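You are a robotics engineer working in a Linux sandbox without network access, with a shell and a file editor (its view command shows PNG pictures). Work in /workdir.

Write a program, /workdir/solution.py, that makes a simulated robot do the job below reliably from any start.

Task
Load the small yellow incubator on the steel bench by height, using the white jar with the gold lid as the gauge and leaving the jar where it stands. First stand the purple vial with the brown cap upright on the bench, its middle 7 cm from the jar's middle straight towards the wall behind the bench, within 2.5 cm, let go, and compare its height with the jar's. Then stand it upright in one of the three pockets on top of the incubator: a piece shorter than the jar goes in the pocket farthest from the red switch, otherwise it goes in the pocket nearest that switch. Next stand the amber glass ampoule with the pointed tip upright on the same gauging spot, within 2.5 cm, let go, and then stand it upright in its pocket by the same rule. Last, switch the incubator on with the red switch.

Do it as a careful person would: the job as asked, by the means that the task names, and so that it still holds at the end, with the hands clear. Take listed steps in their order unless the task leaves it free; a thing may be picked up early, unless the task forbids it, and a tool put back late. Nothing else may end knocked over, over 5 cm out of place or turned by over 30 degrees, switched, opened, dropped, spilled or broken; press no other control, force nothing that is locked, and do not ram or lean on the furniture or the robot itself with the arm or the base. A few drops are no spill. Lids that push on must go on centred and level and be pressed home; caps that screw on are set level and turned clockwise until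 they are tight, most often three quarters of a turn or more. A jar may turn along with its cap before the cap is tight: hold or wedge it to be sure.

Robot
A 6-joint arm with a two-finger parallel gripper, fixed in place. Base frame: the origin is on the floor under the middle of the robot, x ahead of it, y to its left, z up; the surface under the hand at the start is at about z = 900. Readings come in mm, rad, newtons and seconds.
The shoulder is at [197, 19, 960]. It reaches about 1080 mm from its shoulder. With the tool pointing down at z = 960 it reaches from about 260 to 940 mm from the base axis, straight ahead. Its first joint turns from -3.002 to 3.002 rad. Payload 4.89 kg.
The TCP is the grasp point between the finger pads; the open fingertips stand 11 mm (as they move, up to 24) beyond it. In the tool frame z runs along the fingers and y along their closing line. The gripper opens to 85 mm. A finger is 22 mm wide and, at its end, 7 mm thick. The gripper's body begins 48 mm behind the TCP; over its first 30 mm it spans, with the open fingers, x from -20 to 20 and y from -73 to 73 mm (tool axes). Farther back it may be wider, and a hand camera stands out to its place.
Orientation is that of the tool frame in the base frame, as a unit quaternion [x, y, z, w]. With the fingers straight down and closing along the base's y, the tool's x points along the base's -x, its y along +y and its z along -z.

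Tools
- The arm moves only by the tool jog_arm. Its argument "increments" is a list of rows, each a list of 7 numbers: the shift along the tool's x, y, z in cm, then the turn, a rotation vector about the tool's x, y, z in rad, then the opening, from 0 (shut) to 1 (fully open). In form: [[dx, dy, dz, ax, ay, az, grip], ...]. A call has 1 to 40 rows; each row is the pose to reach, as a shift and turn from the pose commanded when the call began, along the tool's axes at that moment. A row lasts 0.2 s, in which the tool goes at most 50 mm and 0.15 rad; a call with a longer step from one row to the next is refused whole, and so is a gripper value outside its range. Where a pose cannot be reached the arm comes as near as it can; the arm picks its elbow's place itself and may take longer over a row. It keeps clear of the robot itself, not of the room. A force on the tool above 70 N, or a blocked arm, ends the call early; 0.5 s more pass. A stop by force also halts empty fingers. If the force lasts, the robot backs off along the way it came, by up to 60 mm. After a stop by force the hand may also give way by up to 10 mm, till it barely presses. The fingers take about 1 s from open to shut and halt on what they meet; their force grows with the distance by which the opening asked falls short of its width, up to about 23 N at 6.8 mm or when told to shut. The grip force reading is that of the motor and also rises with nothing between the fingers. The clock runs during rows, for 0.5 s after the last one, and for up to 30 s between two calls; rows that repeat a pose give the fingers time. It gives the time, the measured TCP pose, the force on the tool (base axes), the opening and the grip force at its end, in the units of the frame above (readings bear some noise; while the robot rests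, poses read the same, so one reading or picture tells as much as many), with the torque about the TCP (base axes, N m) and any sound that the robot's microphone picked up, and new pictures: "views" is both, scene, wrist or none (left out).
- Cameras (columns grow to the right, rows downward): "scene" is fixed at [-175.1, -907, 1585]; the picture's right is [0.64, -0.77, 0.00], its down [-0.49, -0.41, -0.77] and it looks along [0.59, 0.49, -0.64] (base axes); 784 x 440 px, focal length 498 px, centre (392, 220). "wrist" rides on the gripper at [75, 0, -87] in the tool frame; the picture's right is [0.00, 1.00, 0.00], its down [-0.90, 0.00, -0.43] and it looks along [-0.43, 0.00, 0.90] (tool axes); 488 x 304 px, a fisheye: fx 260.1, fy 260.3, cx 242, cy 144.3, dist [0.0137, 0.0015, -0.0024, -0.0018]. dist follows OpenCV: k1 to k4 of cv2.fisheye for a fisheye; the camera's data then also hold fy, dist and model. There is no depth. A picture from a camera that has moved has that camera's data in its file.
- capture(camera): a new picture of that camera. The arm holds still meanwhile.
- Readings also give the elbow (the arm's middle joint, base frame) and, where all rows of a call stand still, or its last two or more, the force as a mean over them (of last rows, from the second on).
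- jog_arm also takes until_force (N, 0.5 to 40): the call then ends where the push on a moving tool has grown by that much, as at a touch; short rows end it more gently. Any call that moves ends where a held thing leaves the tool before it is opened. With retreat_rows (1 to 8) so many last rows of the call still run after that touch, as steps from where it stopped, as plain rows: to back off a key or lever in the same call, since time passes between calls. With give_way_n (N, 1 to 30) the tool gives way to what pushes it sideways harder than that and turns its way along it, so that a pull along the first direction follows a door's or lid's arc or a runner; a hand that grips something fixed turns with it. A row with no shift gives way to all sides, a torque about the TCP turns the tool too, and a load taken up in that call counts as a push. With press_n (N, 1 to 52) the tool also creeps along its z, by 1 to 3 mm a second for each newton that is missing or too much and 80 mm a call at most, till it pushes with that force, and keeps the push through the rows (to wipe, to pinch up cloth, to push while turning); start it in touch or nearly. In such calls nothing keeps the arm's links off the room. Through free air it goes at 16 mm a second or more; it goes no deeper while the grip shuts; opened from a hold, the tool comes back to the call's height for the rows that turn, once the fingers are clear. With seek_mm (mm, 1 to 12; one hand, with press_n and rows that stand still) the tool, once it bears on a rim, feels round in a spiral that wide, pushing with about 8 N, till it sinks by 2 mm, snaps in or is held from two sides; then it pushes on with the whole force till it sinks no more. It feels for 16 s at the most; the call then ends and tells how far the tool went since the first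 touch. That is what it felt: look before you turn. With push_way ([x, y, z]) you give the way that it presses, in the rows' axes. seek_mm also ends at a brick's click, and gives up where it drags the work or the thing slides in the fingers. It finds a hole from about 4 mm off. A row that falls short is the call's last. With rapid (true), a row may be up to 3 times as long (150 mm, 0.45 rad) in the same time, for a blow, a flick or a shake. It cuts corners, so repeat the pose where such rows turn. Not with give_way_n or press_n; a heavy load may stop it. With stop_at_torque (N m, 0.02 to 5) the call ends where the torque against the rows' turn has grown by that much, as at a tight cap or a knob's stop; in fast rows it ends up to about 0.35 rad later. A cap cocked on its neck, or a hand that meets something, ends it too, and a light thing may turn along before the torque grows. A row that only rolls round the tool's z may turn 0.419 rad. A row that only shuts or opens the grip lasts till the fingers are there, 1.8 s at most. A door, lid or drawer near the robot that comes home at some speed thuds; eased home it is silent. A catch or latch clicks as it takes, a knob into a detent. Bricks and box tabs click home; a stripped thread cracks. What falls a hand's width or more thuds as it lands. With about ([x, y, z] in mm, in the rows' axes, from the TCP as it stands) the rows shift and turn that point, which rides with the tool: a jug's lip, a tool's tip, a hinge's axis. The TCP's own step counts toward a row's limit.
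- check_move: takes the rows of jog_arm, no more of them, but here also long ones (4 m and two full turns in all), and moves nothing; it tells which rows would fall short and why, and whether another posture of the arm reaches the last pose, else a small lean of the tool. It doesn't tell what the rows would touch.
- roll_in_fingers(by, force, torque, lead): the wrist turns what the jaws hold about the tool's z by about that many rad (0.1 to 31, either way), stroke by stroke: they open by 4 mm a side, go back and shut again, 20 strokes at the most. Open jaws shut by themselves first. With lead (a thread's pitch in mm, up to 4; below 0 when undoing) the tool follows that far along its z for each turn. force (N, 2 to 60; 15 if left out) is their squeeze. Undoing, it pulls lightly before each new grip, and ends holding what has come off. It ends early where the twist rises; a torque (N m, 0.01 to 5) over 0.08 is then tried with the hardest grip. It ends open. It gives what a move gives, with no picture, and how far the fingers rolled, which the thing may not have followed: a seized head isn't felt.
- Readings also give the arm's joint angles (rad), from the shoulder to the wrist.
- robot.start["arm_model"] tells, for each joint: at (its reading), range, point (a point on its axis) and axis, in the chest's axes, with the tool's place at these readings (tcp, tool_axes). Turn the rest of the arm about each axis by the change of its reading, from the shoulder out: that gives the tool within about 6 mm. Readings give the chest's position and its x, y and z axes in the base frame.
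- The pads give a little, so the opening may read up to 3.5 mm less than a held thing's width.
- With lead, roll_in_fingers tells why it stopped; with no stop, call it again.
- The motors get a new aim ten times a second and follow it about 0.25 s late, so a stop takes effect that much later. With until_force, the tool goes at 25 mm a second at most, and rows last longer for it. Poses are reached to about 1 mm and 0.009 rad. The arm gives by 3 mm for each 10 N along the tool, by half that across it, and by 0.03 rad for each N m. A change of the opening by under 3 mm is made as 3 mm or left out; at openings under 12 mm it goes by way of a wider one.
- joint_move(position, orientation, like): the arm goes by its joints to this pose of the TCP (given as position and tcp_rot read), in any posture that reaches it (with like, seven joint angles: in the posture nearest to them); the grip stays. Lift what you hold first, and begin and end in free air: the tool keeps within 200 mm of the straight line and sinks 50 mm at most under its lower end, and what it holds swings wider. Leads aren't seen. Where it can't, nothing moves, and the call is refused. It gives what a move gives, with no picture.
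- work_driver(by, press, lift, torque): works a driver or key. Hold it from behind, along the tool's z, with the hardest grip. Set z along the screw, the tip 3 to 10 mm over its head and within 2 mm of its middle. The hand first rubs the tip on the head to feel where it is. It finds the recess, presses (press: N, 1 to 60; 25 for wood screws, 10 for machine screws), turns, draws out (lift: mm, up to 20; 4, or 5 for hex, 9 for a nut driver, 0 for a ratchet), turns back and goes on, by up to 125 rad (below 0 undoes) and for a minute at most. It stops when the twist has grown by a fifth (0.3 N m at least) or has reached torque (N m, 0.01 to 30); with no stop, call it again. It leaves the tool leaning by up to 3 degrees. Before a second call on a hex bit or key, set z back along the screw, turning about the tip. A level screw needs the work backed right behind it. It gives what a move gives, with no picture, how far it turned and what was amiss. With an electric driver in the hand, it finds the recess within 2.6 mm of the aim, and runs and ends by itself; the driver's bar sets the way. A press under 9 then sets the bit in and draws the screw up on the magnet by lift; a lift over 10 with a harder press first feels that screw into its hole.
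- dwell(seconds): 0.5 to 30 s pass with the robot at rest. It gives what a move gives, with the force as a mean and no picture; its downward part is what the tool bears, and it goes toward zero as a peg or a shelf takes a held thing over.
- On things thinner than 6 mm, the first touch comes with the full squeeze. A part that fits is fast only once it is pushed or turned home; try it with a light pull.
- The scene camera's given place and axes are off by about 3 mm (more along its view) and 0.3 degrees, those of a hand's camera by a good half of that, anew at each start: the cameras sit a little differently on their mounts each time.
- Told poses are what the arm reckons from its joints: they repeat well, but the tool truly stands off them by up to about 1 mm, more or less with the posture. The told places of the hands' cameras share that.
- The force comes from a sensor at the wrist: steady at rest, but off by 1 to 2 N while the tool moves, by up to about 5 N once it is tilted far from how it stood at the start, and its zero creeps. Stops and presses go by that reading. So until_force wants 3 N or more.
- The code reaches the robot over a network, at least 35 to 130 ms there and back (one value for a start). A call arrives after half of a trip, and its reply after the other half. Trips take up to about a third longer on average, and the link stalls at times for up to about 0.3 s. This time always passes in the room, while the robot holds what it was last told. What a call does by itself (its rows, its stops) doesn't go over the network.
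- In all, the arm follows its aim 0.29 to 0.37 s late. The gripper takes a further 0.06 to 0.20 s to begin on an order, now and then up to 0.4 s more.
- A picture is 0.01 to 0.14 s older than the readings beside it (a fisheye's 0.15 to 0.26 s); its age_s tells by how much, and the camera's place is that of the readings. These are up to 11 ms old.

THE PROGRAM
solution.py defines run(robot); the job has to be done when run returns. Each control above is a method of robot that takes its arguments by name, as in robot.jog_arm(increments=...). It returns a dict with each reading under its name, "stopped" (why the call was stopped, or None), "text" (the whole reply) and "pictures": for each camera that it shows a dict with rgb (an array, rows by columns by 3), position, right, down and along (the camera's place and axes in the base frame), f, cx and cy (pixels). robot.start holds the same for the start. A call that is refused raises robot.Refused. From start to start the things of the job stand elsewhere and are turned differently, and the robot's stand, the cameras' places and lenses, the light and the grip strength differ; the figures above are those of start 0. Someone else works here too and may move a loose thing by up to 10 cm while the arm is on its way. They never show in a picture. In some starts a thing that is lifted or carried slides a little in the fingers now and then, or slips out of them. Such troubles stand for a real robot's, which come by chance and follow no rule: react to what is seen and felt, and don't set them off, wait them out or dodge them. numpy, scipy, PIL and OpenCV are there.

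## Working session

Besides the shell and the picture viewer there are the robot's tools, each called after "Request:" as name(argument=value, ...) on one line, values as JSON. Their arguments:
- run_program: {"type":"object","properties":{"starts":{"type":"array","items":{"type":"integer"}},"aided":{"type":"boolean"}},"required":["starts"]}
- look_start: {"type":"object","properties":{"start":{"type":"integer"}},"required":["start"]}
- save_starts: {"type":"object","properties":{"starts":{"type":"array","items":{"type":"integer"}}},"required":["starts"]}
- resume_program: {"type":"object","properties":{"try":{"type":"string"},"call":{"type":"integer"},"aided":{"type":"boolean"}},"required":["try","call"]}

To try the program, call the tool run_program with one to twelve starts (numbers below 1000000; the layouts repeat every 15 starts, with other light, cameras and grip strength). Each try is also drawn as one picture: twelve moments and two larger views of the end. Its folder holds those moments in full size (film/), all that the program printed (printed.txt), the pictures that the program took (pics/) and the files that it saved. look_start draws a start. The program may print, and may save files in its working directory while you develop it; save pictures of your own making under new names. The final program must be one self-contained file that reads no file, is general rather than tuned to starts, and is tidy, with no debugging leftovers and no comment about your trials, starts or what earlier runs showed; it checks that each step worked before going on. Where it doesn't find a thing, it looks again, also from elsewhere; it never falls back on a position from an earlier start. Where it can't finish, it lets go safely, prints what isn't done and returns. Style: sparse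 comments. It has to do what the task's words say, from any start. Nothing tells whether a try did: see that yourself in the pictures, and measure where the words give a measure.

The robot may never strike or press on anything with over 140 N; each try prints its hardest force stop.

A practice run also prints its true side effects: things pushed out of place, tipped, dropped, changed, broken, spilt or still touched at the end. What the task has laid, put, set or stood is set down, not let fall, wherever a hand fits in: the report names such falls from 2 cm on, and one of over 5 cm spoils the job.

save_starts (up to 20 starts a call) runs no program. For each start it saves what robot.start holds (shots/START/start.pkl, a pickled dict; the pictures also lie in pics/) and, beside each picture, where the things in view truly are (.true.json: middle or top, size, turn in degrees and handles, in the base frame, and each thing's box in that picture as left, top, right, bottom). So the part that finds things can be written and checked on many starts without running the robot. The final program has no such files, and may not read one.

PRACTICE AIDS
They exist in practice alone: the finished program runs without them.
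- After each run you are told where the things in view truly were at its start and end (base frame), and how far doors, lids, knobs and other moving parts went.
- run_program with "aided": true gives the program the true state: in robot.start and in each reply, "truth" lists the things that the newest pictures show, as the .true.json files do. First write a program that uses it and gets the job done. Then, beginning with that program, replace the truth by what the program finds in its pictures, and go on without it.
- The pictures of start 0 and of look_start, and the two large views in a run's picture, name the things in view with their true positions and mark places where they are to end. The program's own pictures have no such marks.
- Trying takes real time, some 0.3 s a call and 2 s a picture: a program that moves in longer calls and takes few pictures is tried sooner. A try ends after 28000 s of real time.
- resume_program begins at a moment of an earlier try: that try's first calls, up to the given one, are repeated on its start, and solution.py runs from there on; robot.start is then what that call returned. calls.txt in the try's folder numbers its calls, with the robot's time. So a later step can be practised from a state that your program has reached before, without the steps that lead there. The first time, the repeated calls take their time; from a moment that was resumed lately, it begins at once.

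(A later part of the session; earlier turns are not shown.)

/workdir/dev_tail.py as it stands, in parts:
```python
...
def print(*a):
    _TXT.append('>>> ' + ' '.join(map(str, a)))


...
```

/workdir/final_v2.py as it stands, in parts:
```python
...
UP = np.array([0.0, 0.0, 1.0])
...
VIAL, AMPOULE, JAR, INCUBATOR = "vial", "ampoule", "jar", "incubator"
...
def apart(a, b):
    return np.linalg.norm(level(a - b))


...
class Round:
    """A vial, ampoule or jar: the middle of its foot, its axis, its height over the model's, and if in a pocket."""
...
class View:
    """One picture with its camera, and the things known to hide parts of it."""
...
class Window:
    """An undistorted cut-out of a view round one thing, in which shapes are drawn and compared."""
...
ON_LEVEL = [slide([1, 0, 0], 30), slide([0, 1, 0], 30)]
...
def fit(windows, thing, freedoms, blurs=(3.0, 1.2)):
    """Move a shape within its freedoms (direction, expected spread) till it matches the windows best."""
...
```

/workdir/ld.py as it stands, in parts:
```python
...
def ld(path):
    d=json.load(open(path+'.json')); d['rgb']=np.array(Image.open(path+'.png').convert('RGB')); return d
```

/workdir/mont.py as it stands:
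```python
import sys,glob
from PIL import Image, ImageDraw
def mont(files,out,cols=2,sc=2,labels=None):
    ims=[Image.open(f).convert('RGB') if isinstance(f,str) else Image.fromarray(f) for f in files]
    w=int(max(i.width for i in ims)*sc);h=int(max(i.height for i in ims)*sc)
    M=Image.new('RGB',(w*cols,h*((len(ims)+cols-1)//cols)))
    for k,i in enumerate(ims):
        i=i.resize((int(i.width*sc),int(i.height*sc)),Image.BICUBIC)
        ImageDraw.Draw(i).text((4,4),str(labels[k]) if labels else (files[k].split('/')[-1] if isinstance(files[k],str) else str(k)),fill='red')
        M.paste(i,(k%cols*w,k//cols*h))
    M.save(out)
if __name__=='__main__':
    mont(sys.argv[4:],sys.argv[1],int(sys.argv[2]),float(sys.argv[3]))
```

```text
truly, at the start (base frame, mm): spore test vial middle [378.0, -379.0, 924.0], turned 111.0 degrees; sterilizing bench top top [523.0, -226.0, 900.0], turned -135.0 degrees; test incubator left pocket top [441.0, -690.0, 945.0], turned -135.0 degrees; lifting ampoule middle [368.0, -465.0, 928.0], turned -77.0 degrees; test incubator right pocket top [393.0, -738.0, 945.0], turned -135.0 degrees; test incubator power switch middle [335.0, -703.0, 942.0], turned to -7.0 degrees (shut -7.0, open 7.0); glass beaker middle [-127.0, -919.0, 965.0], turned 135.0 degrees; lid of the jar of firming cream middle [106.0, -672.0, 948.0], turned 135.0 degrees; jar of firming cream middle [106.0, -672.0, 925.0], turned 135.0 degrees; water still start button middle [133.0, -908.0, 935.0], slid to -0.0 (shut 0.0, open 3.0)
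truly, at the end (base frame, mm): spore test vial middle [440.0, -691.0, 969.0], turned 95.0 degrees; sterilizing bench top top [523.0, -226.0, 900.0], turned -135.0 degrees; test incubator left pocket top [441.0, -690.0, 945.0], turned -135.0 degrees; lifting ampoule middle [392.0, -739.0, 973.0], turned -90.0 degrees; test incubator right pocket top [393.0, -738.0, 945.0], turned -135.0 degrees; test incubator power switch middle [336.0, -703.0, 942.0], turned to 7.0 degrees (shut -7.0, open 7.0); lid of the jar of firming cream middle [106.0, -672.0, 948.0], turned 135.0 degrees; jar of firming cream middle [106.0, -672.0, 925.0], turned 135.0 degrees; test incubator middle [401.0, -698.0, 933.0], turned -135.0 degrees; steam sterilizer dip tube middle [552.0, -495.0, 1034.0], slid to -0.0 (shut 0.0, open 110.0); sterilizer feed cup middle [552.0, -495.0, 945.0], turned 135.0 degrees; sterilizing bench fourth stack top drawer middle [232.0, -636.0, 744.0], slid to 0.0 (shut 0.0, open 359.0); water still start button middle [133.0, -908.0, 935.0], slid to -0.0 (shut 0.0, open 3.0); steam sterilizer program dial middle [584.0, -301.0, 1050.0], turned to 0.0 degrees (shut 0.0, open 60.0); water still lid middle [231.0, -956.0, 1140.0], turned to -0.0 degrees (shut 0.0, open 100.0); water still middle [230.0, -951.0, 1005.0], turned -135.0 degrees
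truly, parts that move: test incubator power switch turns from -7 (shut) to 7 (open) degrees: -7 at the start, -7 to 7 on the way, 7 at the end; water still start button slides from 0 (shut) to 3 (open) mm: -0 at the start, -0 to -0 on the way, -0 at the end; water still lid turns from 0 (shut) to 100 (open) degrees: -0 at the start, -0 to -0 on the way, -0 at the end; steam sterilizer dip tube slides from 0 (shut) to 110 (open) mm: -0 at the start, -0 to -0 on the way, -0 at the end; sterilizing bench fourth stack top drawer slides from 0 (shut) to 359 (open) mm: 0 at the start, 0 to 0 on the way, 0 at the end; steam sterilizer program dial turns from 0 (shut) to 60 (open) degrees: 0 at the start, 0 to 0 on the way, 0 at the end; steam sterilizer start button slides from 0 (shut) to 3 (open) mm: -0 at the start, -0 to -0 on the way, -0 at the end; steam sterilizer door bolt slides from 0 (shut) to 30 (open) mm: 0 at the start, 0 to 0 on the way, 0 at the end
The vial measures 48.2 mm, the jar 55.7 mm.
The ampoule measures 55.7 mm, the jar 55.9 mm.
Both pieces are loaded and it is on.

start 304: the program ran to its end; ended at 321 s after 225 calls; force stops 0; side effects: none; picture: runs/028_start304/film.png
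truly, at the start (base frame, mm): spore test vial middle [326.0, -459.0, 924.0], turned 167.0 degrees; sterilizing bench top top [559.0, -262.0, 900.0], turned -135.0 degrees; test incubator left pocket top [477.0, -725.0, 945.0], turned -135.0 degrees; lifting ampoule middle [290.0, -516.0, 928.0], turned -13.0 degrees; test incubator right pocket top [429.0, -774.0, 945.0], turned -135.0 degrees; test incubator power switch middle [371.0, -738.0, 942.0], turned to -7.0 degrees (shut -7.0, open 7.0); steam sterilizer program dial middle [619.0, -336.0, 1050.0], turned to 0.0 degrees (shut 0.0, open 60.0); steam sterilizer door bolt middle [687.0, -270.0, 1135.0], slid to 0.0 (shut 0.0, open 30.0); steam sterilizer dip tube middle [587.0, -530.0, 1034.0], slid to -0.0 (shut 0.0, open 110.0); steam sterilizer start button middle [627.0, -344.0, 960.0], slid to -0.0 (shut 0.0, open 3.0); sterilizer feed cup middle [587.0, -530.0, 945.0], turned 135.0 degrees; steam sterilizer door middle [785.0, -203.0, 1051.0], turned to 0.0 degrees (shut 0.0, open 105.0)
truly, at the end (base frame, mm): spore test vial middle [477.0, -725.0, 969.0], turned -125.0 degrees; sterilizing bench top top [559.0, -262.0, 900.0], turned -135.0 degrees; test incubator left pocket top [477.0, -725.0, 945.0], turned -135.0 degrees; lifting ampoule middle [430.0, -775.0, 973.0], turned -37.0 degrees; test incubator right pocket top [429.0, -774.0, 945.0], turned -135.0 degrees; test incubator power switch middle [371.0, -739.0, 942.0], turned to 7.0 degrees (shut -7.0, open 7.0); lid of the jar of firming cream middle [141.0, -707.0, 948.0], turned 135.0 degrees; jar of firming cream middle [141.0, -707.0, 925.0], turned 135.0 degrees; test incubator middle [437.0, -734.0, 933.0], turned -135.0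 degrees; steam sterilizer dip tube middle [587.0, -530.0, 1034.0], slid to -0.0 (shut 0.0, open 110.0); sterilizer feed cup middle [587.0, -530.0, 945.0], turned 135.0 degrees; water still start button middle [169.0, -944.0, 935.0], slid to -0.0 (shut 0.0, open 3.0); water still lid middle [266.0, -991.0, 1140.0], turned to -0.0 degrees (shut 0.0, open 100.0); water still middle [265.0, -986.0, 1005.0], turned -135.0 degrees; steam sterilizer program dial middle [619.0, -336.0, 1050.0], turned to 0.0 degrees (shut 0.0, open 60.0); steam sterilizer start button middle [627.0, -344.0, 960.0], slid to -0.0 (shut 0.0, open 3.0)
truly, parts that move: test incubator power switch turns from -7 (shut) to 7 (open) degrees: -7 at the start, -7 to 7 on the way, 7 at the end; steam sterilizer program dial turns from 0 (shut) to 60 (open) degrees: 0 at the start, 0 to 0 on the way, 0 at the end; steam sterilizer door bolt slides from 0 (shut) to 30 (open) mm: 0 at the start, 0 to 0 on the way, 0 at the end; steam sterilizer dip tube slides from 0 (shut) to 110 (open) mm: -0 at the start, -0 to -0 on the way, -0 at the end; steam sterilizer start button slides from 0 (shut) to 3 (open) mm: -0 at the start, -0 to -0 on the way, -0 at the end; steam sterilizer door turns from 0 (shut) to 105 (open) degrees: 0 at the start, 0 to 0 on the way, 0 at the end; sterilizing bench fourth stack top drawer slides from 0 (shut) to 359 (open) mm: 0 at the start, 0 to 0 on the way, 0 at the end; water still lid turns from 0 (shut) to 100 (open) degrees: -0 at the start, -0 to -0 on the way, -0 at the end
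The vial measures 47.7 mm, the jar 54.9 mm.
Setback: stopped in row 5: the held thing left the tool
The ampoule measures 55.8 mm, the jar 54.9 mm.
Both pieces are loaded and it is on.

start 305: the program ran to its end; ended at 246 s after 164 calls; force stops 0; side effects: none; picture: runs/028_start305/film.png
truly, at the start (base frame, mm): spore test vial middle [250.0, -431.0, 924.0], turned 77.0 degrees; sterilizing bench top top [488.0, -191.0, 900.0], turned -135.0 degrees; test incubator left pocket top [406.0, -655.0, 945.0], turned -135.0 degrees; lifting ampoule middle [159.0, -377.0, 928.0], turned 16.0 degrees; test incubator right pocket top [358.0, -703.0, 945.0], turned -135.0 degrees; test incubator power switch middle [300.0, -668.0, 942.0], turned to -7.0 degrees (shut -7.0, open 7.0); steam sterilizer door bolt middle [617.0, -199.0, 1135.0], slid to 0.0 (shut 0.0, open 30.0); steam sterilizer program dial middle [548.0, -265.0, 1050.0], turned to 0.0 degrees (shut 0.0, open 60.0); steam sterilizer start button middle [556.0, -273.0, 960.0], slid to -0.0 (shut 0.0, open 3.0); steam sterilizer door middle [715.0, -132.0, 1051.0], turned to 0.0 degrees (shut 0.0, open 105.0); steam sterilizer dip tube middle [516.0, -460.0, 1034.0], slid to -0.0 (shut 0.0, open 110.0); steam sterilizer middle [754.0, -335.0, 1045.0], turned -135.0 degrees; sterilizer feed cup middle [516.0, -460.0, 945.0], turned 135.0 degrees; sterilizing bench third stack top drawer middle [547.0, -250.0, 744.0], slid to 0.0 (shut 0.0, open 359.0)
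truly, at the end (base frame, mm): spore test vial middle [406.0, -653.0, 969.0], turned 66.0 degrees; sterilizing bench top top [488.0, -191.0, 900.0], turned -135.0 degrees; test incubator left pocket top [406.0, -655.0, 945.0], turned -135.0 degrees; lifting ampoule middle [357.0, -703.0, 973.0], turned -16.0 degrees; test incubator right pocket top [358.0, -703.0, 945.0], turned -135.0 degrees; test incubator power switch middle [300.0, -668.0, 942.0], turned to 7.0 degrees (shut -7.0, open 7.0); lid of the jar of firming cream middle [71.0, -636.0, 948.0], turned 135.0 degrees; jar of firming cream middle [71.0, -636.0, 925.0], turned 135.0 degrees; test incubator middle [366.0, -663.0, 933.0], turned -135.0 degrees; steam sterilizer dip tube middle [516.0, -460.0, 1034.0], slid to -0.0 (shut 0.0, open 110.0); sterilizer feed cup middle [516.0, -460.0, 945.0], turned 135.0 degrees; sterilizing bench fourth stack top drawer middle [196.0, -601.0, 744.0], slid to 0.0 (shut 0.0, open 359.0); water still start button middle [98.0, -873.0, 935.0], slid to -0.0 (shut 0.0, open 3.0); water still lid middle [196.0, -920.0, 1140.0], turned to -0.0 degrees (shut 0.0, open 100.0); steam sterilizer program dial middle [548.0, -265.0, 1050.0], turned to 0.0 degrees (shut 0.0, open 60.0); water still middle [194.0, -916.0, 1005.0], turned -135.0 degrees
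truly, parts that move: test incubator power switch turns from -7 (shut) to 7 (open) degrees: -7 at the start, -7 to 7 on the way, 7 at the end; steam sterilizer door bolt slides from 0 (shut) to 30 (open) mm: 0 at the start, 0 to 0 on the way, 0 at the end; steam sterilizer program dial turns from 0 (shut) to 60 (open) degrees: 0 at the start, 0 to 0 on the way, 0 at the end; steam sterilizer start button slides from 0 (shut) to 3 (open) mm: -0 at the start, -0 to -0 on the way, -0 at the end; steam sterilizer door turns from 0 (shut) to 105 (open) degrees: 0 at the start, 0 to 0 on the way, 0 at the end; steam sterilizer dip tube slides from 0 (shut) to 110 (open) mm: -0 at the start, -0 to -0 on the way, -0 at the end; sterilizing bench third stack top drawer slides from 0 (shut) to 359 (open) mm: 0 at the start, 0 to 0 on the way, 0 at the end; sterilizing bench fourth stack top drawer slides from 0 (shut) to 359 (open) mm: 0 at the start, 0 to 0 on the way, 0 at the end
The vial measures 47.7 mm, the jar 55.4 mm.
The ampoule measures 55.2 mm, the jar 55.6 mm.
Both pieces are loaded and it is on.

start 306: the program ran to its end; ended at 319 s after 227 calls; force stops 0; side effects: none; picture: runs/028_start306/film.png
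truly, at the start (base frame, mm): spore test vial middle [389.0, -420.0, 924.0], turned 135.0 degrees; sterilizing bench top top [523.0, -297.0, 900.0], turned -135.0 degrees; test incubator left pocket top [441.0, -761.0, 945.0], turned -135.0 degrees; lifting ampoule middle [174.0, -498.0, 928.0], turned -81.0 degrees; test incubator right pocket top [393.0, -809.0, 945.0], turned -135.0 degrees; test incubator power switch middle [335.0, -774.0, 942.0], turned to -7.0 degrees (shut -7.0, open 7.0); steam sterilizer door bolt middle [652.0, -305.0, 1135.0], slid to 0.0 (shut 0.0, open 30.0); steam sterilizer program dial middle [584.0, -371.0, 1050.0], turned to 0.0 degrees (shut 0.0, open 60.0); steam sterilizer start button middle [592.0, -379.0, 960.0], slid to -0.0 (shut 0.0, open 3.0); steam sterilizer door middle [750.0, -238.0, 1051.0], turned to 0.0 degrees (shut 0.0, open 105.0); steam sterilizer dip tube middle [552.0, -566.0, 1034.0], slid to -0.0 (shut 0.0, open 110.0); steam sterilizer middle [789.0, -441.0, 1045.0], turned -135.0 degrees; sterilizer feed cup middle [552.0, -566.0, 945.0], turned 135.0 degrees; sterilizing bench third stack top drawer middle [582.0, -356.0, 744.0], slid to 0.0 (shut 0.0, open 359.0)
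truly, at the end (base frame, mm): spore test vial middle [442.0, -761.0, 969.0], turned -163.0 degrees; sterilizing bench top top [523.0, -297.0, 900.0], turned -135.0 degrees; test incubator left pocket top [441.0, -761.0, 945.0], turned -135.0 degrees; lifting ampoule middle [394.0, -810.0, 973.0], turned -107.0 degrees; test incubator right pocket top [393.0, -809.0, 945.0], turned -135.0 degrees; test incubator power switch middle [335.0, -774.0, 942.0], turned to 7.0 degrees (shut -7.0, open 7.0); lid of the jar of firming cream middle [106.0, -742.0, 948.0], turned 135.0 degrees; jar of firming cream middle [106.0, -742.0, 925.0], turned 135.0 degrees; test incubator middle [401.0, -769.0, 933.0], turned -135.0 degrees; steam sterilizer dip tube middle [552.0, -566.0, 1034.0], slid to -0.0 (shut 0.0, open 110.0); sterilizer feed cup middle [552.0, -566.0, 945.0], turned 135.0 degrees; sterilizing bench fourth stack top drawer middle [232.0, -707.0, 744.0], slid to 0.0 (shut 0.0, open 359.0); water still start button middle [133.0, -979.0, 935.0], slid to -0.0 (shut 0.0, open 3.0); water still lid middle [231.0, -1026.0, 1140.0], turned to -0.0 degrees (shut 0.0, open 100.0); water still middle [230.0, -1022.0, 1005.0], turned -135.0 degrees; steam sterilizer start button middle [592.0, -379.0, 960.0], slid to -0.0 (shut 0.0, open 3.0)
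truly, parts that move: test incubator power switch turns from -7 (shut) to 7 (open) degrees: -7 at the start, -7 to 7 on the way, 7 at the end; steam sterilizer door bolt slides from 0 (shut) to 30 (open) mm: 0 at the start, 0 to 0 on the way, 0 at the end; steam sterilizer program dial turns from 0 (shut) to 60 (open) degrees: 0 at the start, 0 to 0 on the way, 0 at the end; steam sterilizer start button slides from 0 (shut) to 3 (open) mm: -0 at the start, -0 to -0 on the way, -0 at the end; steam sterilizer door turns from 0 (shut) to 105 (open) degrees: 0 at the start, 0 to 0 on the way, 0 at the end; steam sterilizer dip tube slides from 0 (shut) to 110 (open) mm: -0 at the start, -0 to -0 on the way, -0 at the end; sterilizing bench third stack top drawer slides from 0 (shut) to 359 (open) mm: 0 at the start, 0 to 0 on the way, 0 at the end; sterilizing bench fourth stack top drawer slides from 0 (shut) to 359 (open) mm: 0 at the start, 0 to 0 on the way, 0 at the end
The vial measures 48.1 mm, the jar 55.2 mm.
Setback: stopped in row 4: the held thing left the tool
The ampoule measures 56.0 mm, the jar 55.4 mm.
Both pieces are loaded and it is on.

start 307: the program ran to its end; ended at 239 s after 165 calls; force stops 0; side effects: none; picture: runs/028_start307/film.png
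truly, at the start (base frame, mm): spore test vial middle [319.0, -414.0, 924.0], turned 53.0 degrees; sterilizing bench top top [523.0, -226.0, 900.0], turned -135.0 degrees; test incubator left pocket top [441.0, -690.0, 945.0], turned -135.0 degrees; lifting ampoule middle [435.0, -400.0, 928.0], turned -113.0 degrees; test incubator right pocket top [393.0, -738.0, 945.0], turned -135.0 degrees; test incubator power switch middle [335.0, -703.0, 942.0], turned to -7.0 degrees (shut -7.0, open 7.0); steam sterilizer dip tube middle [552.0, -495.0, 1034.0], slid to -0.0 (shut 0.0, open 110.0); lid of the jar of firming cream middle [106.0, -672.0, 948.0], turned 135.0 degrees; test incubator middle [401.0, -698.0, 933.0], turned -135.0 degrees; jar of firming cream middle [106.0, -672.0, 925.0], turned 135.0 degrees; sterilizer feed cup middle [552.0, -495.0, 945.0], turned 135.0 degrees; steam sterilizer program dial middle [584.0, -301.0, 1050.0], turned to 0.0 degrees (shut 0.0, open 60.0); steam sterilizer start button middle [592.0, -309.0, 960.0], slid to -0.0 (shut 0.0, open 3.0)
truly, at the end (base frame, mm): spore test vial middle [441.0, -690.0, 969.0], turned 29.0 degrees; sterilizing bench top top [523.0, -226.0, 900.0], turned -135.0 degrees; test incubator left pocket top [441.0, -690.0, 945.0], turned -135.0 degrees; lifting ampoule middle [393.0, -739.0, 973.0], turned -138.0 degrees; test incubator right pocket top [394.0, -738.0, 945.0], turned -135.0 degrees; test incubator power switch middle [336.0, -704.0, 942.0], turned to 7.0 degrees (shut -7.0, open 7.0); lid of the jar of firming cream middle [106.0, -672.0, 948.0], turned 135.0 degrees; jar of firming cream middle [106.0, -672.0, 925.0], turned 135.0 degrees; test incubator middle [402.0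, -698.0, 933.0], turned -135.0 degrees; steam sterilizer dip tube middle [552.0, -495.0, 1034.0], slid to -0.0 (shut 0.0, open 110.0); sterilizer feed cup middle [552.0, -495.0, 945.0], turned 135.0 degrees; water still start button middle [133.0, -908.0, 935.0], slid to -0.0 (shut 0.0, open 3.0); water still lid middle [231.0, -956.0, 1140.0], turned to -0.0 degrees (shut 0.0, open 100.0); steam sterilizer program dial middle [584.0, -301.0, 1050.0], turned to 0.0 degrees (shut 0.0, open 60.0); water still middle [230.0, -951.0, 1005.0], turned -135.0 degrees; steam sterilizer start button middle [592.0, -309.0, 960.0], slid to -0.0 (shut 0.0, open 3.0)
truly, parts that move: test incubator power switch turns from -7 (shut) to 7 (open) degrees: -7 at the start, -7 to 7 on the way, 7 at the end; steam sterilizer dip tube slides from 0 (shut) to 110 (open) mm: -0 at the start, -0 to -0 on the way, -0 at the end; steam sterilizer program dial turns from 0 (shut) to 60 (open) degrees: 0 at the start, 0 to 0 on the way, 0 at the end; steam sterilizer start button slides from 0 (shut) to 3 (open) mm: -0 at the start, -0 to -0 on the way, -0 at the end; sterilizing bench fourth stack top drawer slides from 0 (shut) to 359 (open) mm: 0 at the start, 0 to 0 on the way, 0 at the end; water still lid turns from 0 (shut) to 100 (open) degrees: -0 at the start, -0 to -0 on the way, -0 at the end; water still start button slides from 0 (shut) to 3 (open) mm: -0 at the start, -0 to -0 on the way, -0 at the end; steam sterilizer door bolt slides from 0 (shut) to 30 (open) mm: 0 at the start, 0 to 0 on the way, 0 at the end
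The vial measures 48.2 mm, the jar 55.6 mm.
The ampoule measures 56.2 mm, the jar 55.9 mm.
Both pieces are loaded and it is on.

start 308: the program ran to its end; ended at 246 s after 168 calls; force stops 0; side effects: none; picture: runs/028_start308/film.png
truly, at the start (base frame, mm): spore test vial middle [328.0, -348.0, 924.0], turned 68.0 degrees; test incubator left pocket top [441.0, -619.0, 945.0], turned -135.0 degrees; lifting ampoule middle [383.0, -192.0, 928.0], turned -43.0 degrees; test incubator right pocket top [393.0, -668.0, 945.0], turned -135.0 degrees; test incubator power switch middle [335.0, -632.0, 942.0], turned to -7.0 degrees (shut -7.0, open 7.0); lid of the jar of firming cream middle [106.0, -601.0, 948.0], turned 135.0 degrees; jar of firming cream middle [106.0, -601.0, 925.0], turned 135.0 degrees; test incubator middle [401.0, -628.0, 933.0], turned -135.0 degrees; water still lid middle [231.0, -885.0, 1140.0], turned to -0.0 degrees (shut 0.0, open 100.0); water still start button middle [133.0, -838.0, 935.0], slid to -0.0 (shut 0.0, open 3.0)
truly, at the end (base frame, mm): spore test vial middle [441.0, -620.0, 969.0], turned 63.0 degrees; sterilizing bench top top [523.0, -156.0, 900.0], turned -135.0 degrees; test incubator left pocket top [441.0, -619.0, 945.0], turned -135.0 degrees; lifting ampoule middle [392.0, -669.0, 973.0], turned -54.0 degrees; test incubator right pocket top [393.0, -668.0, 945.0], turned -135.0 degrees; test incubator power switch middle [336.0, -633.0, 942.0], turned to 7.0 degrees (shut -7.0, open 7.0); lid of the jar of firming cream middle [106.0, -601.0, 948.0], turned 135.0 degrees; jar of firming cream middle [106.0, -601.0, 925.0], turned 135.0 degrees; test incubator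 middle [401.0, -628.0, 933.0], turned -135.0 degrees; steam sterilizer dip tube middle [552.0, -424.0, 1034.0], slid to -0.0 (shut 0.0, open 110.0); sterilizer feed cup middle [552.0, -424.0, 945.0], turned 135.0 degrees; sterilizing bench fourth stack top drawer middle [232.0, -565.0, 744.0], slid to 0.0 (shut 0.0, open 359.0); water still start button middle [133.0, -838.0, 935.0], slid to -0.0 (shut 0.0, open 3.0); water still lid middle [231.0, -885.0, 1140.0], turned to -0.0 degrees (shut 0.0, open 100.0); steam sterilizer program dial middle [584.0, -230.0, 1050.0], turned to 0.0 degrees (shut 0.0, open 60.0); water still middle [230.0, -880.0, 1005.0], turned -135.0 degrees
truly, parts that move: test incubator power switch turns from -7 (shut) to 7 (open) degrees: -7 at the start, -7 to 7 on the way, 7 at the end; water still lid turns from 0 (shut) to 100 (open) degrees: -0 at the start, -0 to -0 on the way, -0 at the end; water still start button slides from 0 (shut) to 3 (open) mm: -0 at the start, -0 to -0 on the way, -0 at the end; steam sterilizer dip tube slides from 0 (shut) to 110 (open) mm: -0 at the start, -0 to -0 on the way, -0 at the end; sterilizing bench fourth stack top drawer slides from 0 (shut) to 359 (open) mm: 0 at the start, 0 to 0 on the way, 0 at the end; steam sterilizer program dial turns from 0 (shut) to 60 (open) degrees: 0 at the start, 0 to 0 on the way, 0 at the end; steam sterilizer start button slides from 0 (shut) to 3 (open) mm: -0 at the start, -0 to -0 on the way, -0 at the end; steam sterilizer door bolt slides from 0 (shut) to 30 (open) mm: 0 at the start, 0 to 0 on the way, 0 at the end
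The vial measures 47.9 mm, the jar 55.4 mm.
The ampoule measures 55.4 mm, the jar 55.4 mm.
Both pieces are loaded and it is on.

start 309: the program ran to its end; ended at 236 s after 167 calls; force stops 0; side effects: none; picture: runs/028_start309/film.png
truly, at the start (base frame, mm): spore test vial middle [311.0, -399.0, 924.0], turned -28.0 degrees; sterilizing bench top top [523.0, -226.0, 900.0], turned -135.0 degrees; test incubator left pocket top [441.0, -690.0, 945.0], turned -135.0 degrees; lifting ampoule middle [397.0, -313.0, 928.0], turned -103.0 degrees; test incubator right pocket top [393.0, -738.0, 945.0], turned -135.0 degrees; test incubator power switch middle [335.0, -703.0, 942.0], turned to -7.0 degrees (shut -7.0, open 7.0); steam sterilizer door bolt middle [652.0, -235.0, 1135.0], slid to 0.0 (shut 0.0, open 30.0); steam sterilizer program dial middle [584.0, -301.0, 1050.0], turned to 0.0 degrees (shut 0.0, open 60.0); steam sterilizer start button middle [592.0, -309.0, 960.0], slid to -0.0 (shut 0.0, open 3.0); steam sterilizer door middle [750.0, -167.0, 1051.0], turned to 0.0 degrees (shut 0.0, open 105.0); steam sterilizer dip tube middle [552.0, -495.0, 1034.0], slid to -0.0 (shut 0.0, open 110.0); sterilizer feed cup middle [552.0, -495.0, 945.0], turned 135.0 degrees; steam sterilizer middle [789.0, -371.0, 1045.0], turned -135.0 degrees
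truly, at the end (base frame, mm): spore test vial middle [441.0, -690.0, 969.0], turned -53.0 degrees; sterilizing bench top top [523.0, -226.0, 900.0], turned -135.0 degrees; test incubator left pocket top [441.0, -690.0, 945.0], turned -135.0 degrees; lifting ampoule middle [395.0, -740.0, 973.0], turned -127.0 degrees; test incubator right pocket top [393.0, -738.0, 945.0], turned -135.0 degrees; test incubator power switch middle [336.0, -703.0, 942.0], turned to 7.0 degrees (shut -7.0, open 7.0); lid of the jar of firming cream middle [106.0, -672.0, 948.0], turned 135.0 degrees; jar of firming cream middle [106.0, -672.0, 925.0], turned 135.0 degrees; test incubator middle [401.0, -698.0, 933.0], turned -135.0 degrees; steam sterilizer dip tube middle [552.0, -495.0, 1034.0], slid to -0.0 (shut 0.0, open 110.0); sterilizer feed cup middle [552.0, -495.0, 945.0], turned 135.0 degrees; water still start button middle [133.0, -908.0, 935.0], slid to -0.0 (shut 0.0, open 3.0); water still lid middle [231.0, -956.0, 1140.0], turned to -0.0 degrees (shut 0.0, open 100.0); steam sterilizer program dial middle [584.0, -301.0, 1050.0], turned to 0.0 degrees (shut 0.0, open 60.0); water still middle [230.0, -951.0, 1005.0], turned -135.0 degrees; steam sterilizer start button middle [592.0, -309.0, 960.0], slid to -0.0 (shut 0.0, open 3.0)
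truly, parts that move: test incubator power switch turns from -7 (shut) to 7 (open) degrees: -7 at the start, -7 to 7 on the way, 7 at the end; steam sterilizer door bolt slides from 0 (shut) to 30 (open) mm: 0 at the start, 0 to 0 on the way, 0 at the end; steam sterilizer program dial turns from 0 (shut) to 60 (open) degrees: 0 at the start, 0 to 0 on the way, 0 at the end; steam sterilizer start button slides from 0 (shut) to 3 (open) mm: -0 at the start, -0 to -0 on the way, -0 at the end; steam sterilizer door turns from 0 (shut) to 105 (open) degrees: 0 at the start, 0 to 0 on the way, 0 at the end; steam sterilizer dip tube slides from 0 (shut) to 110 (open) mm: -0 at the start, -0 to -0 on the way, -0 at the end; sterilizing bench fourth stack top drawer slides from 0 (shut) to 359 (open) mm: 0 at the start, 0 to 0 on the way, 0 at the end; water still lid turns from 0 (shut) to 100 (open) degrees: -0 at the start, -0 to -0 on the way, -0 at the end
The vial measures 47.5 mm, the jar 54.9 mm.
The ampoule measures 55.9 mm, the jar 54.9 mm.
Both pieces are loaded and it is on.

start 310: the program ran to its end; ended at 238 s after 170 calls; force stops 0; side effects: none; picture: runs/028_start310/film.png
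truly, at the start (base frame, mm): spore test vial middle [267.0, -369.0, 924.0], turned 164.0 degrees; test incubator left pocket top [406.0, -655.0, 945.0], turned -135.0 degrees; lifting ampoule middle [317.0, -387.0, 928.0], turned -52.0 degrees; test incubator right pocket top [358.0, -703.0, 945.0], turned -135.0 degrees; test incubator power switch middle [300.0, -668.0, 942.0], turned to -7.0 degrees (shut -7.0, open 7.0); glass beaker middle [-163.0, -884.0, 965.0], turned 135.0 degrees; lid of the jar of firming cream middle [71.0, -636.0, 948.0], turned 135.0 degrees; jar of firming cream middle [71.0, -636.0, 925.0], turned 135.0 degrees; water still start button middle [98.0, -873.0, 935.0], slid to -0.0 (shut 0.0, open 3.0)
truly, at the end (base frame, mm): spore test vial middle [406.0, -655.0, 969.0], turned 138.0 degrees; sterilizing bench top top [488.0, -191.0, 900.0], turned -135.0 degrees; test incubator left pocket top [406.0, -655.0, 945.0], turned -135.0 degrees; lifting ampoule middle [359.0, -705.0, 973.0], turned -74.0 degrees; test incubator right pocket top [358.0, -703.0, 945.0], turned -135.0 degrees; test incubator power switch middle [300.0, -668.0, 942.0], turned to 7.0 degrees (shut -7.0, open 7.0); lid of the jar of firming cream middle [71.0, -636.0, 948.0], turned 135.0 degrees; jar of firming cream middle [71.0, -636.0, 925.0], turned 135.0 degrees; test incubator middle [366.0, -663.0, 933.0], turned -135.0 degrees; steam sterilizer dip tube middle [516.0, -460.0, 1034.0], slid to -0.0 (shut 0.0, open 110.0); sterilizer feed cup middle [516.0, -460.0, 945.0], turned 135.0 degrees; sterilizing bench fourth stack top drawer middle [196.0, -601.0, 744.0], slid to 0.0 (shut 0.0, open 359.0); water still start button middle [98.0,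 -873.0, 935.0], slid to -0.0 (shut 0.0, open 3.0); water still lid middle [196.0, -920.0, 1140.0], turned to -0.0 degrees (shut 0.0, open 100.0); steam sterilizer program dial middle [548.0, -265.0, 1050.0], turned to 0.0 degrees (shut 0.0, open 60.0); water still middle [194.0, -916.0, 1005.0], turned -135.0 degrees
truly, parts that move: test incubator power switch turns from -7 (shut) to 7 (open) degrees: -7 at the start, -7 to 7 on the way, 7 at the end; water still start button slides from 0 (shut) to 3 (open) mm: -0 at the start, -0 to -0 on the way, -0 at the end; water still lid turns from 0 (shut) to 100 (open) degrees: -0 at the start, -0 to -0 on the way, -0 at the end; sterilizing bench fifth stack top drawer slides from 0 (shut) to 359 (open) mm: 0 at the start, 0 to 0 on the way, 0 at the end; steam sterilizer dip tube slides from 0 (shut) to 110 (open) mm: -0 at the start, -0 to -0 on the way, -0 at the end; sterilizing bench fourth stack top drawer slides from 0 (shut) to 359 (open) mm: 0 at the start, 0 to 0 on the way, 0 at the end; steam sterilizer program dial turns from 0 (shut) to 60 (open) degrees: 0 at the start, 0 to 0 on the way, 0 at the end; steam sterilizer start button slides from 0 (shut) to 3 (open) mm: -0 at the start, -0 to -0 on the way, -0 at the end
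The vial measures 47.9 mm, the jar 55.5 mm.
The ampoule measures 55.5 mm, the jar 55.7 mm.
Both pieces are loaded and it is on.

start 311: the program ran to its end; ended at 240 s after 169 calls; force stops 0; side effects: none; picture: runs/028_start311/film.png
truly, at the start (base frame, mm): spore test vial middle [362.0, -286.0, 924.0], turned -144.0 degrees; sterilizing bench top top [488.0, -191.0, 900.0], turned -135.0 degrees; test incubator left pocket top [406.0, -655.0, 945.0], turned -135.0 degrees; lifting ampoule middle [270.0, -266.0, 928.0], turned -95.0 degrees; test incubator right pocket top [358.0, -703.0, 945.0], turned -135.0 degrees; test incubator power switch middle [300.0, -668.0, 942.0], turned to -7.0 degrees (shut -7.0, open 7.0); steam sterilizer dip tube middle [516.0, -460.0, 1034.0], slid to -0.0 (shut 0.0, open 110.0); sterilizer feed cup middle [516.0, -460.0, 945.0], turned 135.0 degrees; test incubator middle [366.0, -663.0, 933.0], turned -135.0 degrees; steam sterilizer program dial middle [548.0, -265.0, 1050.0], turned to 0.0 degrees (shut 0.0, open 60.0); lid of the jar of firming cream middle [71.0, -636.0, 948.0], turned 135.0 degrees; jar of firming cream middle [71.0, -636.0, 925.0], turned 135.0 degrees; steam sterilizer start button middle [556.0, -273.0, 960.0], slid to -0.0 (shut 0.0, open 3.0); steam sterilizer door bolt middle [617.0, -199.0, 1135.0], slid to 0.0 (shut 0.0, open 30.0)
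truly, at the end (base frame, mm): spore test vial middle [405.0, -654.0, 969.0], turned -169.0 degrees; sterilizing bench top top [488.0, -191.0, 900.0], turned -135.0 degrees; test incubator left pocket top [406.0, -654.0, 945.0], turned -135.0 degrees; lifting ampoule middle [359.0, -704.0, 973.0], turned -121.0 degrees; test incubator right pocket top [358.0, -703.0, 945.0], turned -135.0 degrees; test incubator power switch middle [300.0, -668.0, 942.0], turned to 7.0 degrees (shut -7.0, open 7.0); lid of the jar of firming cream middle [71.0, -636.0, 948.0], turned 135.0 degrees; jar of firming cream middle [71.0, -636.0, 925.0], turned 135.0 degrees; test incubator middle [366.0, -663.0, 933.0], turned -135.0 degrees; steam sterilizer dip tube middle [516.0, -460.0, 1034.0], slid to -0.0 (shut 0.0, open 110.0); sterilizer feed cup middle [516.0, -460.0, 945.0], turned 135.0 degrees; sterilizing bench fourth stack top drawer middle [196.0, -601.0, 744.0], slid to 0.0 (shut 0.0, open 359.0); water still start button middle [98.0, -873.0, 935.0], slid to -0.0 (shut 0.0, open 3.0); water still lid middle [196.0, -920.0, 1140.0], turned to -0.0 degrees (shut 0.0, open 100.0); water still middle [194.0, -916.0, 1005.0], turned -135.0 degrees; steam sterilizer start button middle [556.0, -273.0, 960.0], slid to -0.0 (shut 0.0, open 3.0)
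truly, parts that move: test incubator power switch turns from -7 (shut) to 7 (open) degrees: -7 at the start, -7 to 7 on the way, 7 at the end; steam sterilizer dip tube slides from 0 (shut) to 110 (open) mm: -0 at the start, -0 to -0 on the way, -0 at the end; steam sterilizer program dial turns from 0 (shut) to 60 (open) degrees: 0 at the start, 0 to 0 on the way, 0 at the end; steam sterilizer start button slides from 0 (shut) to 3 (open) mm: -0 at the start, -0 to -0 on the way, -0 at the end; steam sterilizer door bolt slides from 0 (shut) to 30 (open) mm: 0 at the start, 0 to 0 on the way, 0 at the end; sterilizing bench fourth stack top drawer slides from 0 (shut) to 359 (open) mm: 0 at the start, 0 to 0 on the way, 0 at the end; water still lid turns from 0 (shut) to 100 (open) degrees: -0 at the start, -0 to -0 on the way, -0 at the end; water still start button slides from 0 (shut) to 3 (open) mm: -0 at the start, -0 to -0 on the way, -0 at the end
The vial measures 47.5 mm, the jar 54.6 mm.
The ampoule measures 55.6 mm, the jar 54.9 mm.
Both pieces are loaded and it is on.
```

View /workdir/runs/028_start304/film.png

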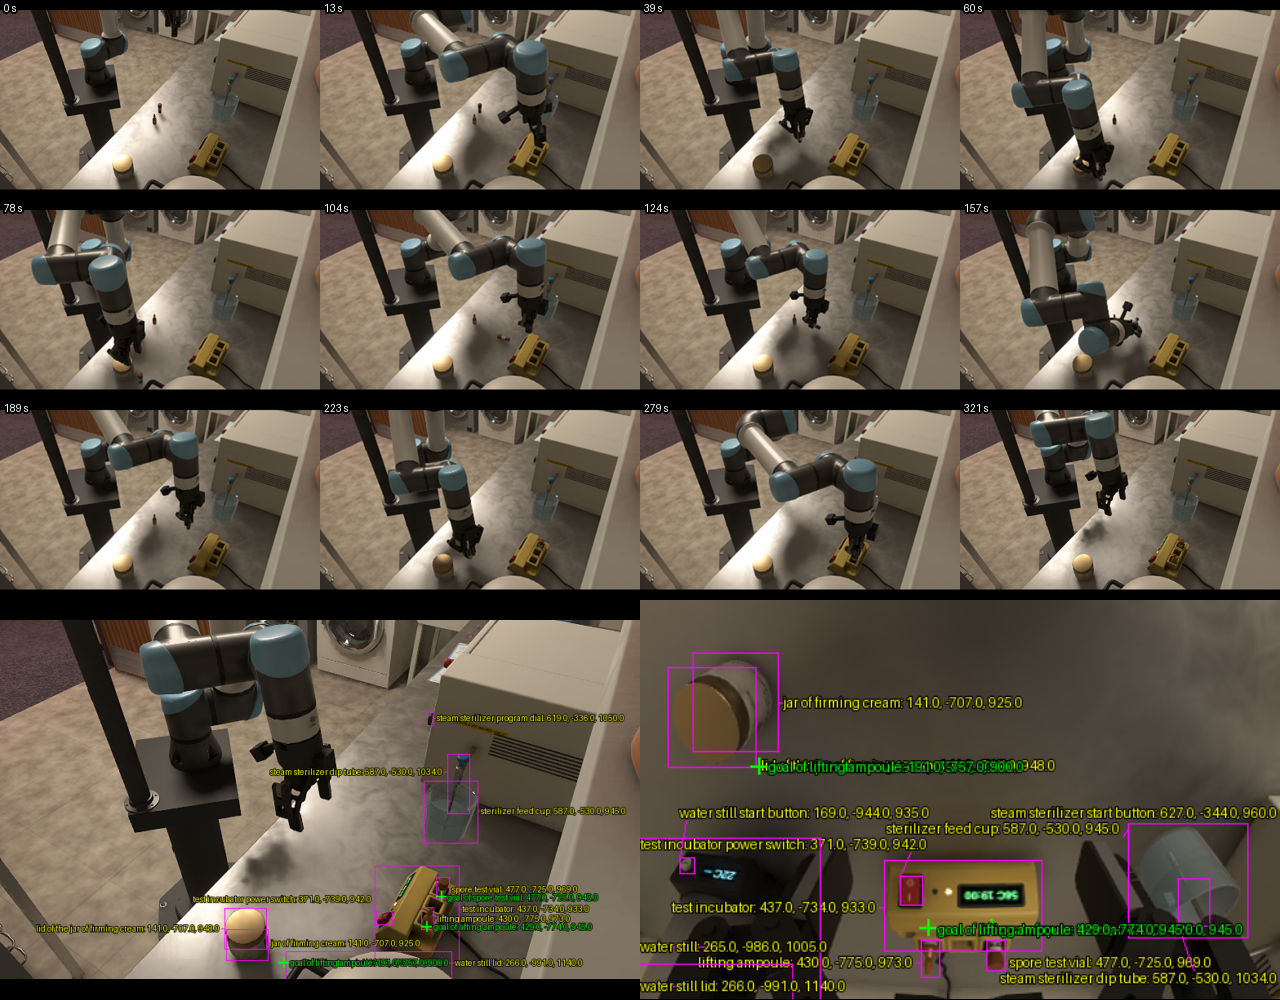

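```bash
cd /workdir && cmp solution.py final_v2.py && cat ld.py && ls runs/028_start304 && ls runs/028_start304/pics | head -8 && ls runs/028_start304/pics | wc -l && sed -n 1,6p runs/028_start304/calls.txt | cut -c1-200
```

```text
import json,numpy as np
from PIL import Image
def ld(path):
    d=json.load(open(path+'.json')); d['rgb']=np.array(Image.open(path+'.png').convert('RGB')); return d
calls.txt
film
film.png
pics
printed.txt
solution.py
000_scene.json
000_scene.png
000_wrist.json
000_wrist.png
001_scene.json
001_scene.png
004_wrist.json
004_wrist.png
170
1 0.1 s capture
2 1.6 s check_move
3 4.0 s jog_arm
4 4.1 s capture
5 4.6 s check_move
6 5.9 s jog_arm
```

```bash
cd /workdir && cat > gaugecheck.py <<'EOF'
import sys,glob,numpy as np
from final_v2 import *
from ld import ld
from mont import mont
JARS={0:(106,-672),1:(71,-636),2:(106,-672),3:(106,-672),4:(141,-707),5:(71,-636),6:(106,-742),7:(106,-672),8:(106,-601),9:(106,-672),10:(71,-636),11:(71,-636),12:(35,-672),13:(106,-672),14:(141,-636)}
wall=np.array([.7071,-.7071,0]); along=np.cross(wall,UP); ims=[];labs=[]
for r in sorted(glob.glob(sys.argv[1])):
    n=int(r.split('start')[1]); spot=np.r_[JARS[n%15],900]+70*wall; out=[]
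    for f in sorted(glob.glob(r+'/pics/*_wrist.json')):
        p=ld(f[:-5]); a=np.array(p['along'])
        if a@along>0.8 and apart(np.array(p['position']),spot)<260:
            v=View(p)
            best=max((fit([Window(v,Round(k,spot,UP))],Round(k,spot,UP),ON_LEVEL) for k in (VIAL,AMPOULE)),key=lambda x:x[1])
            out.append(f"{best[0].kind} {apart(best[0].foot,spot):.1f} mm (match {best[1]:.2f})"); ims.append(p['rgb']); labs.append(f"{n}")
    print(n,'; '.join(out))
mont(ims[:6],'v/a.png',3,0.8,labs[:6])
EOF
python gaugecheck.py 'runs/028_*'
```

```text
300 vial 4.4 mm (match 0.78); ampoule 5.1 mm (match 0.76)
301 vial 6.4 mm (match 0.75); ampoule 6.0 mm (match 0.72)
302 vial 1.6 mm (match 0.67); ampoule 0.4 mm (match 0.73)
303 vial 2.8 mm (match 0.72); ampoule 1.5 mm (match 0.72)
304 vial 5.2 mm (match 0.76); ampoule 3.9 mm (match 0.75)
305 vial 2.4 mm (match 0.70); ampoule 2.6 mm (match 0.68)
306 vial 4.8 mm (match 0.78); ampoule 5.9 mm (match 0.76)
307 vial 5.1 mm (match 0.75); ampoule 6.4 mm (match 0.70)
308 vial 2.1 mm (match 0.76); ampoule 2.4 mm (match 0.76)
309 vial 3.6 mm (match 0.68); ampoule 3.3 mm (match 0.80)
310 vial 6.4 mm (match 0.74); ampoule 6.0 mm (match 0.74)
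311 vial 3.6 mm (match 0.75); ampoule 5.1 mm (match 0.74)
```

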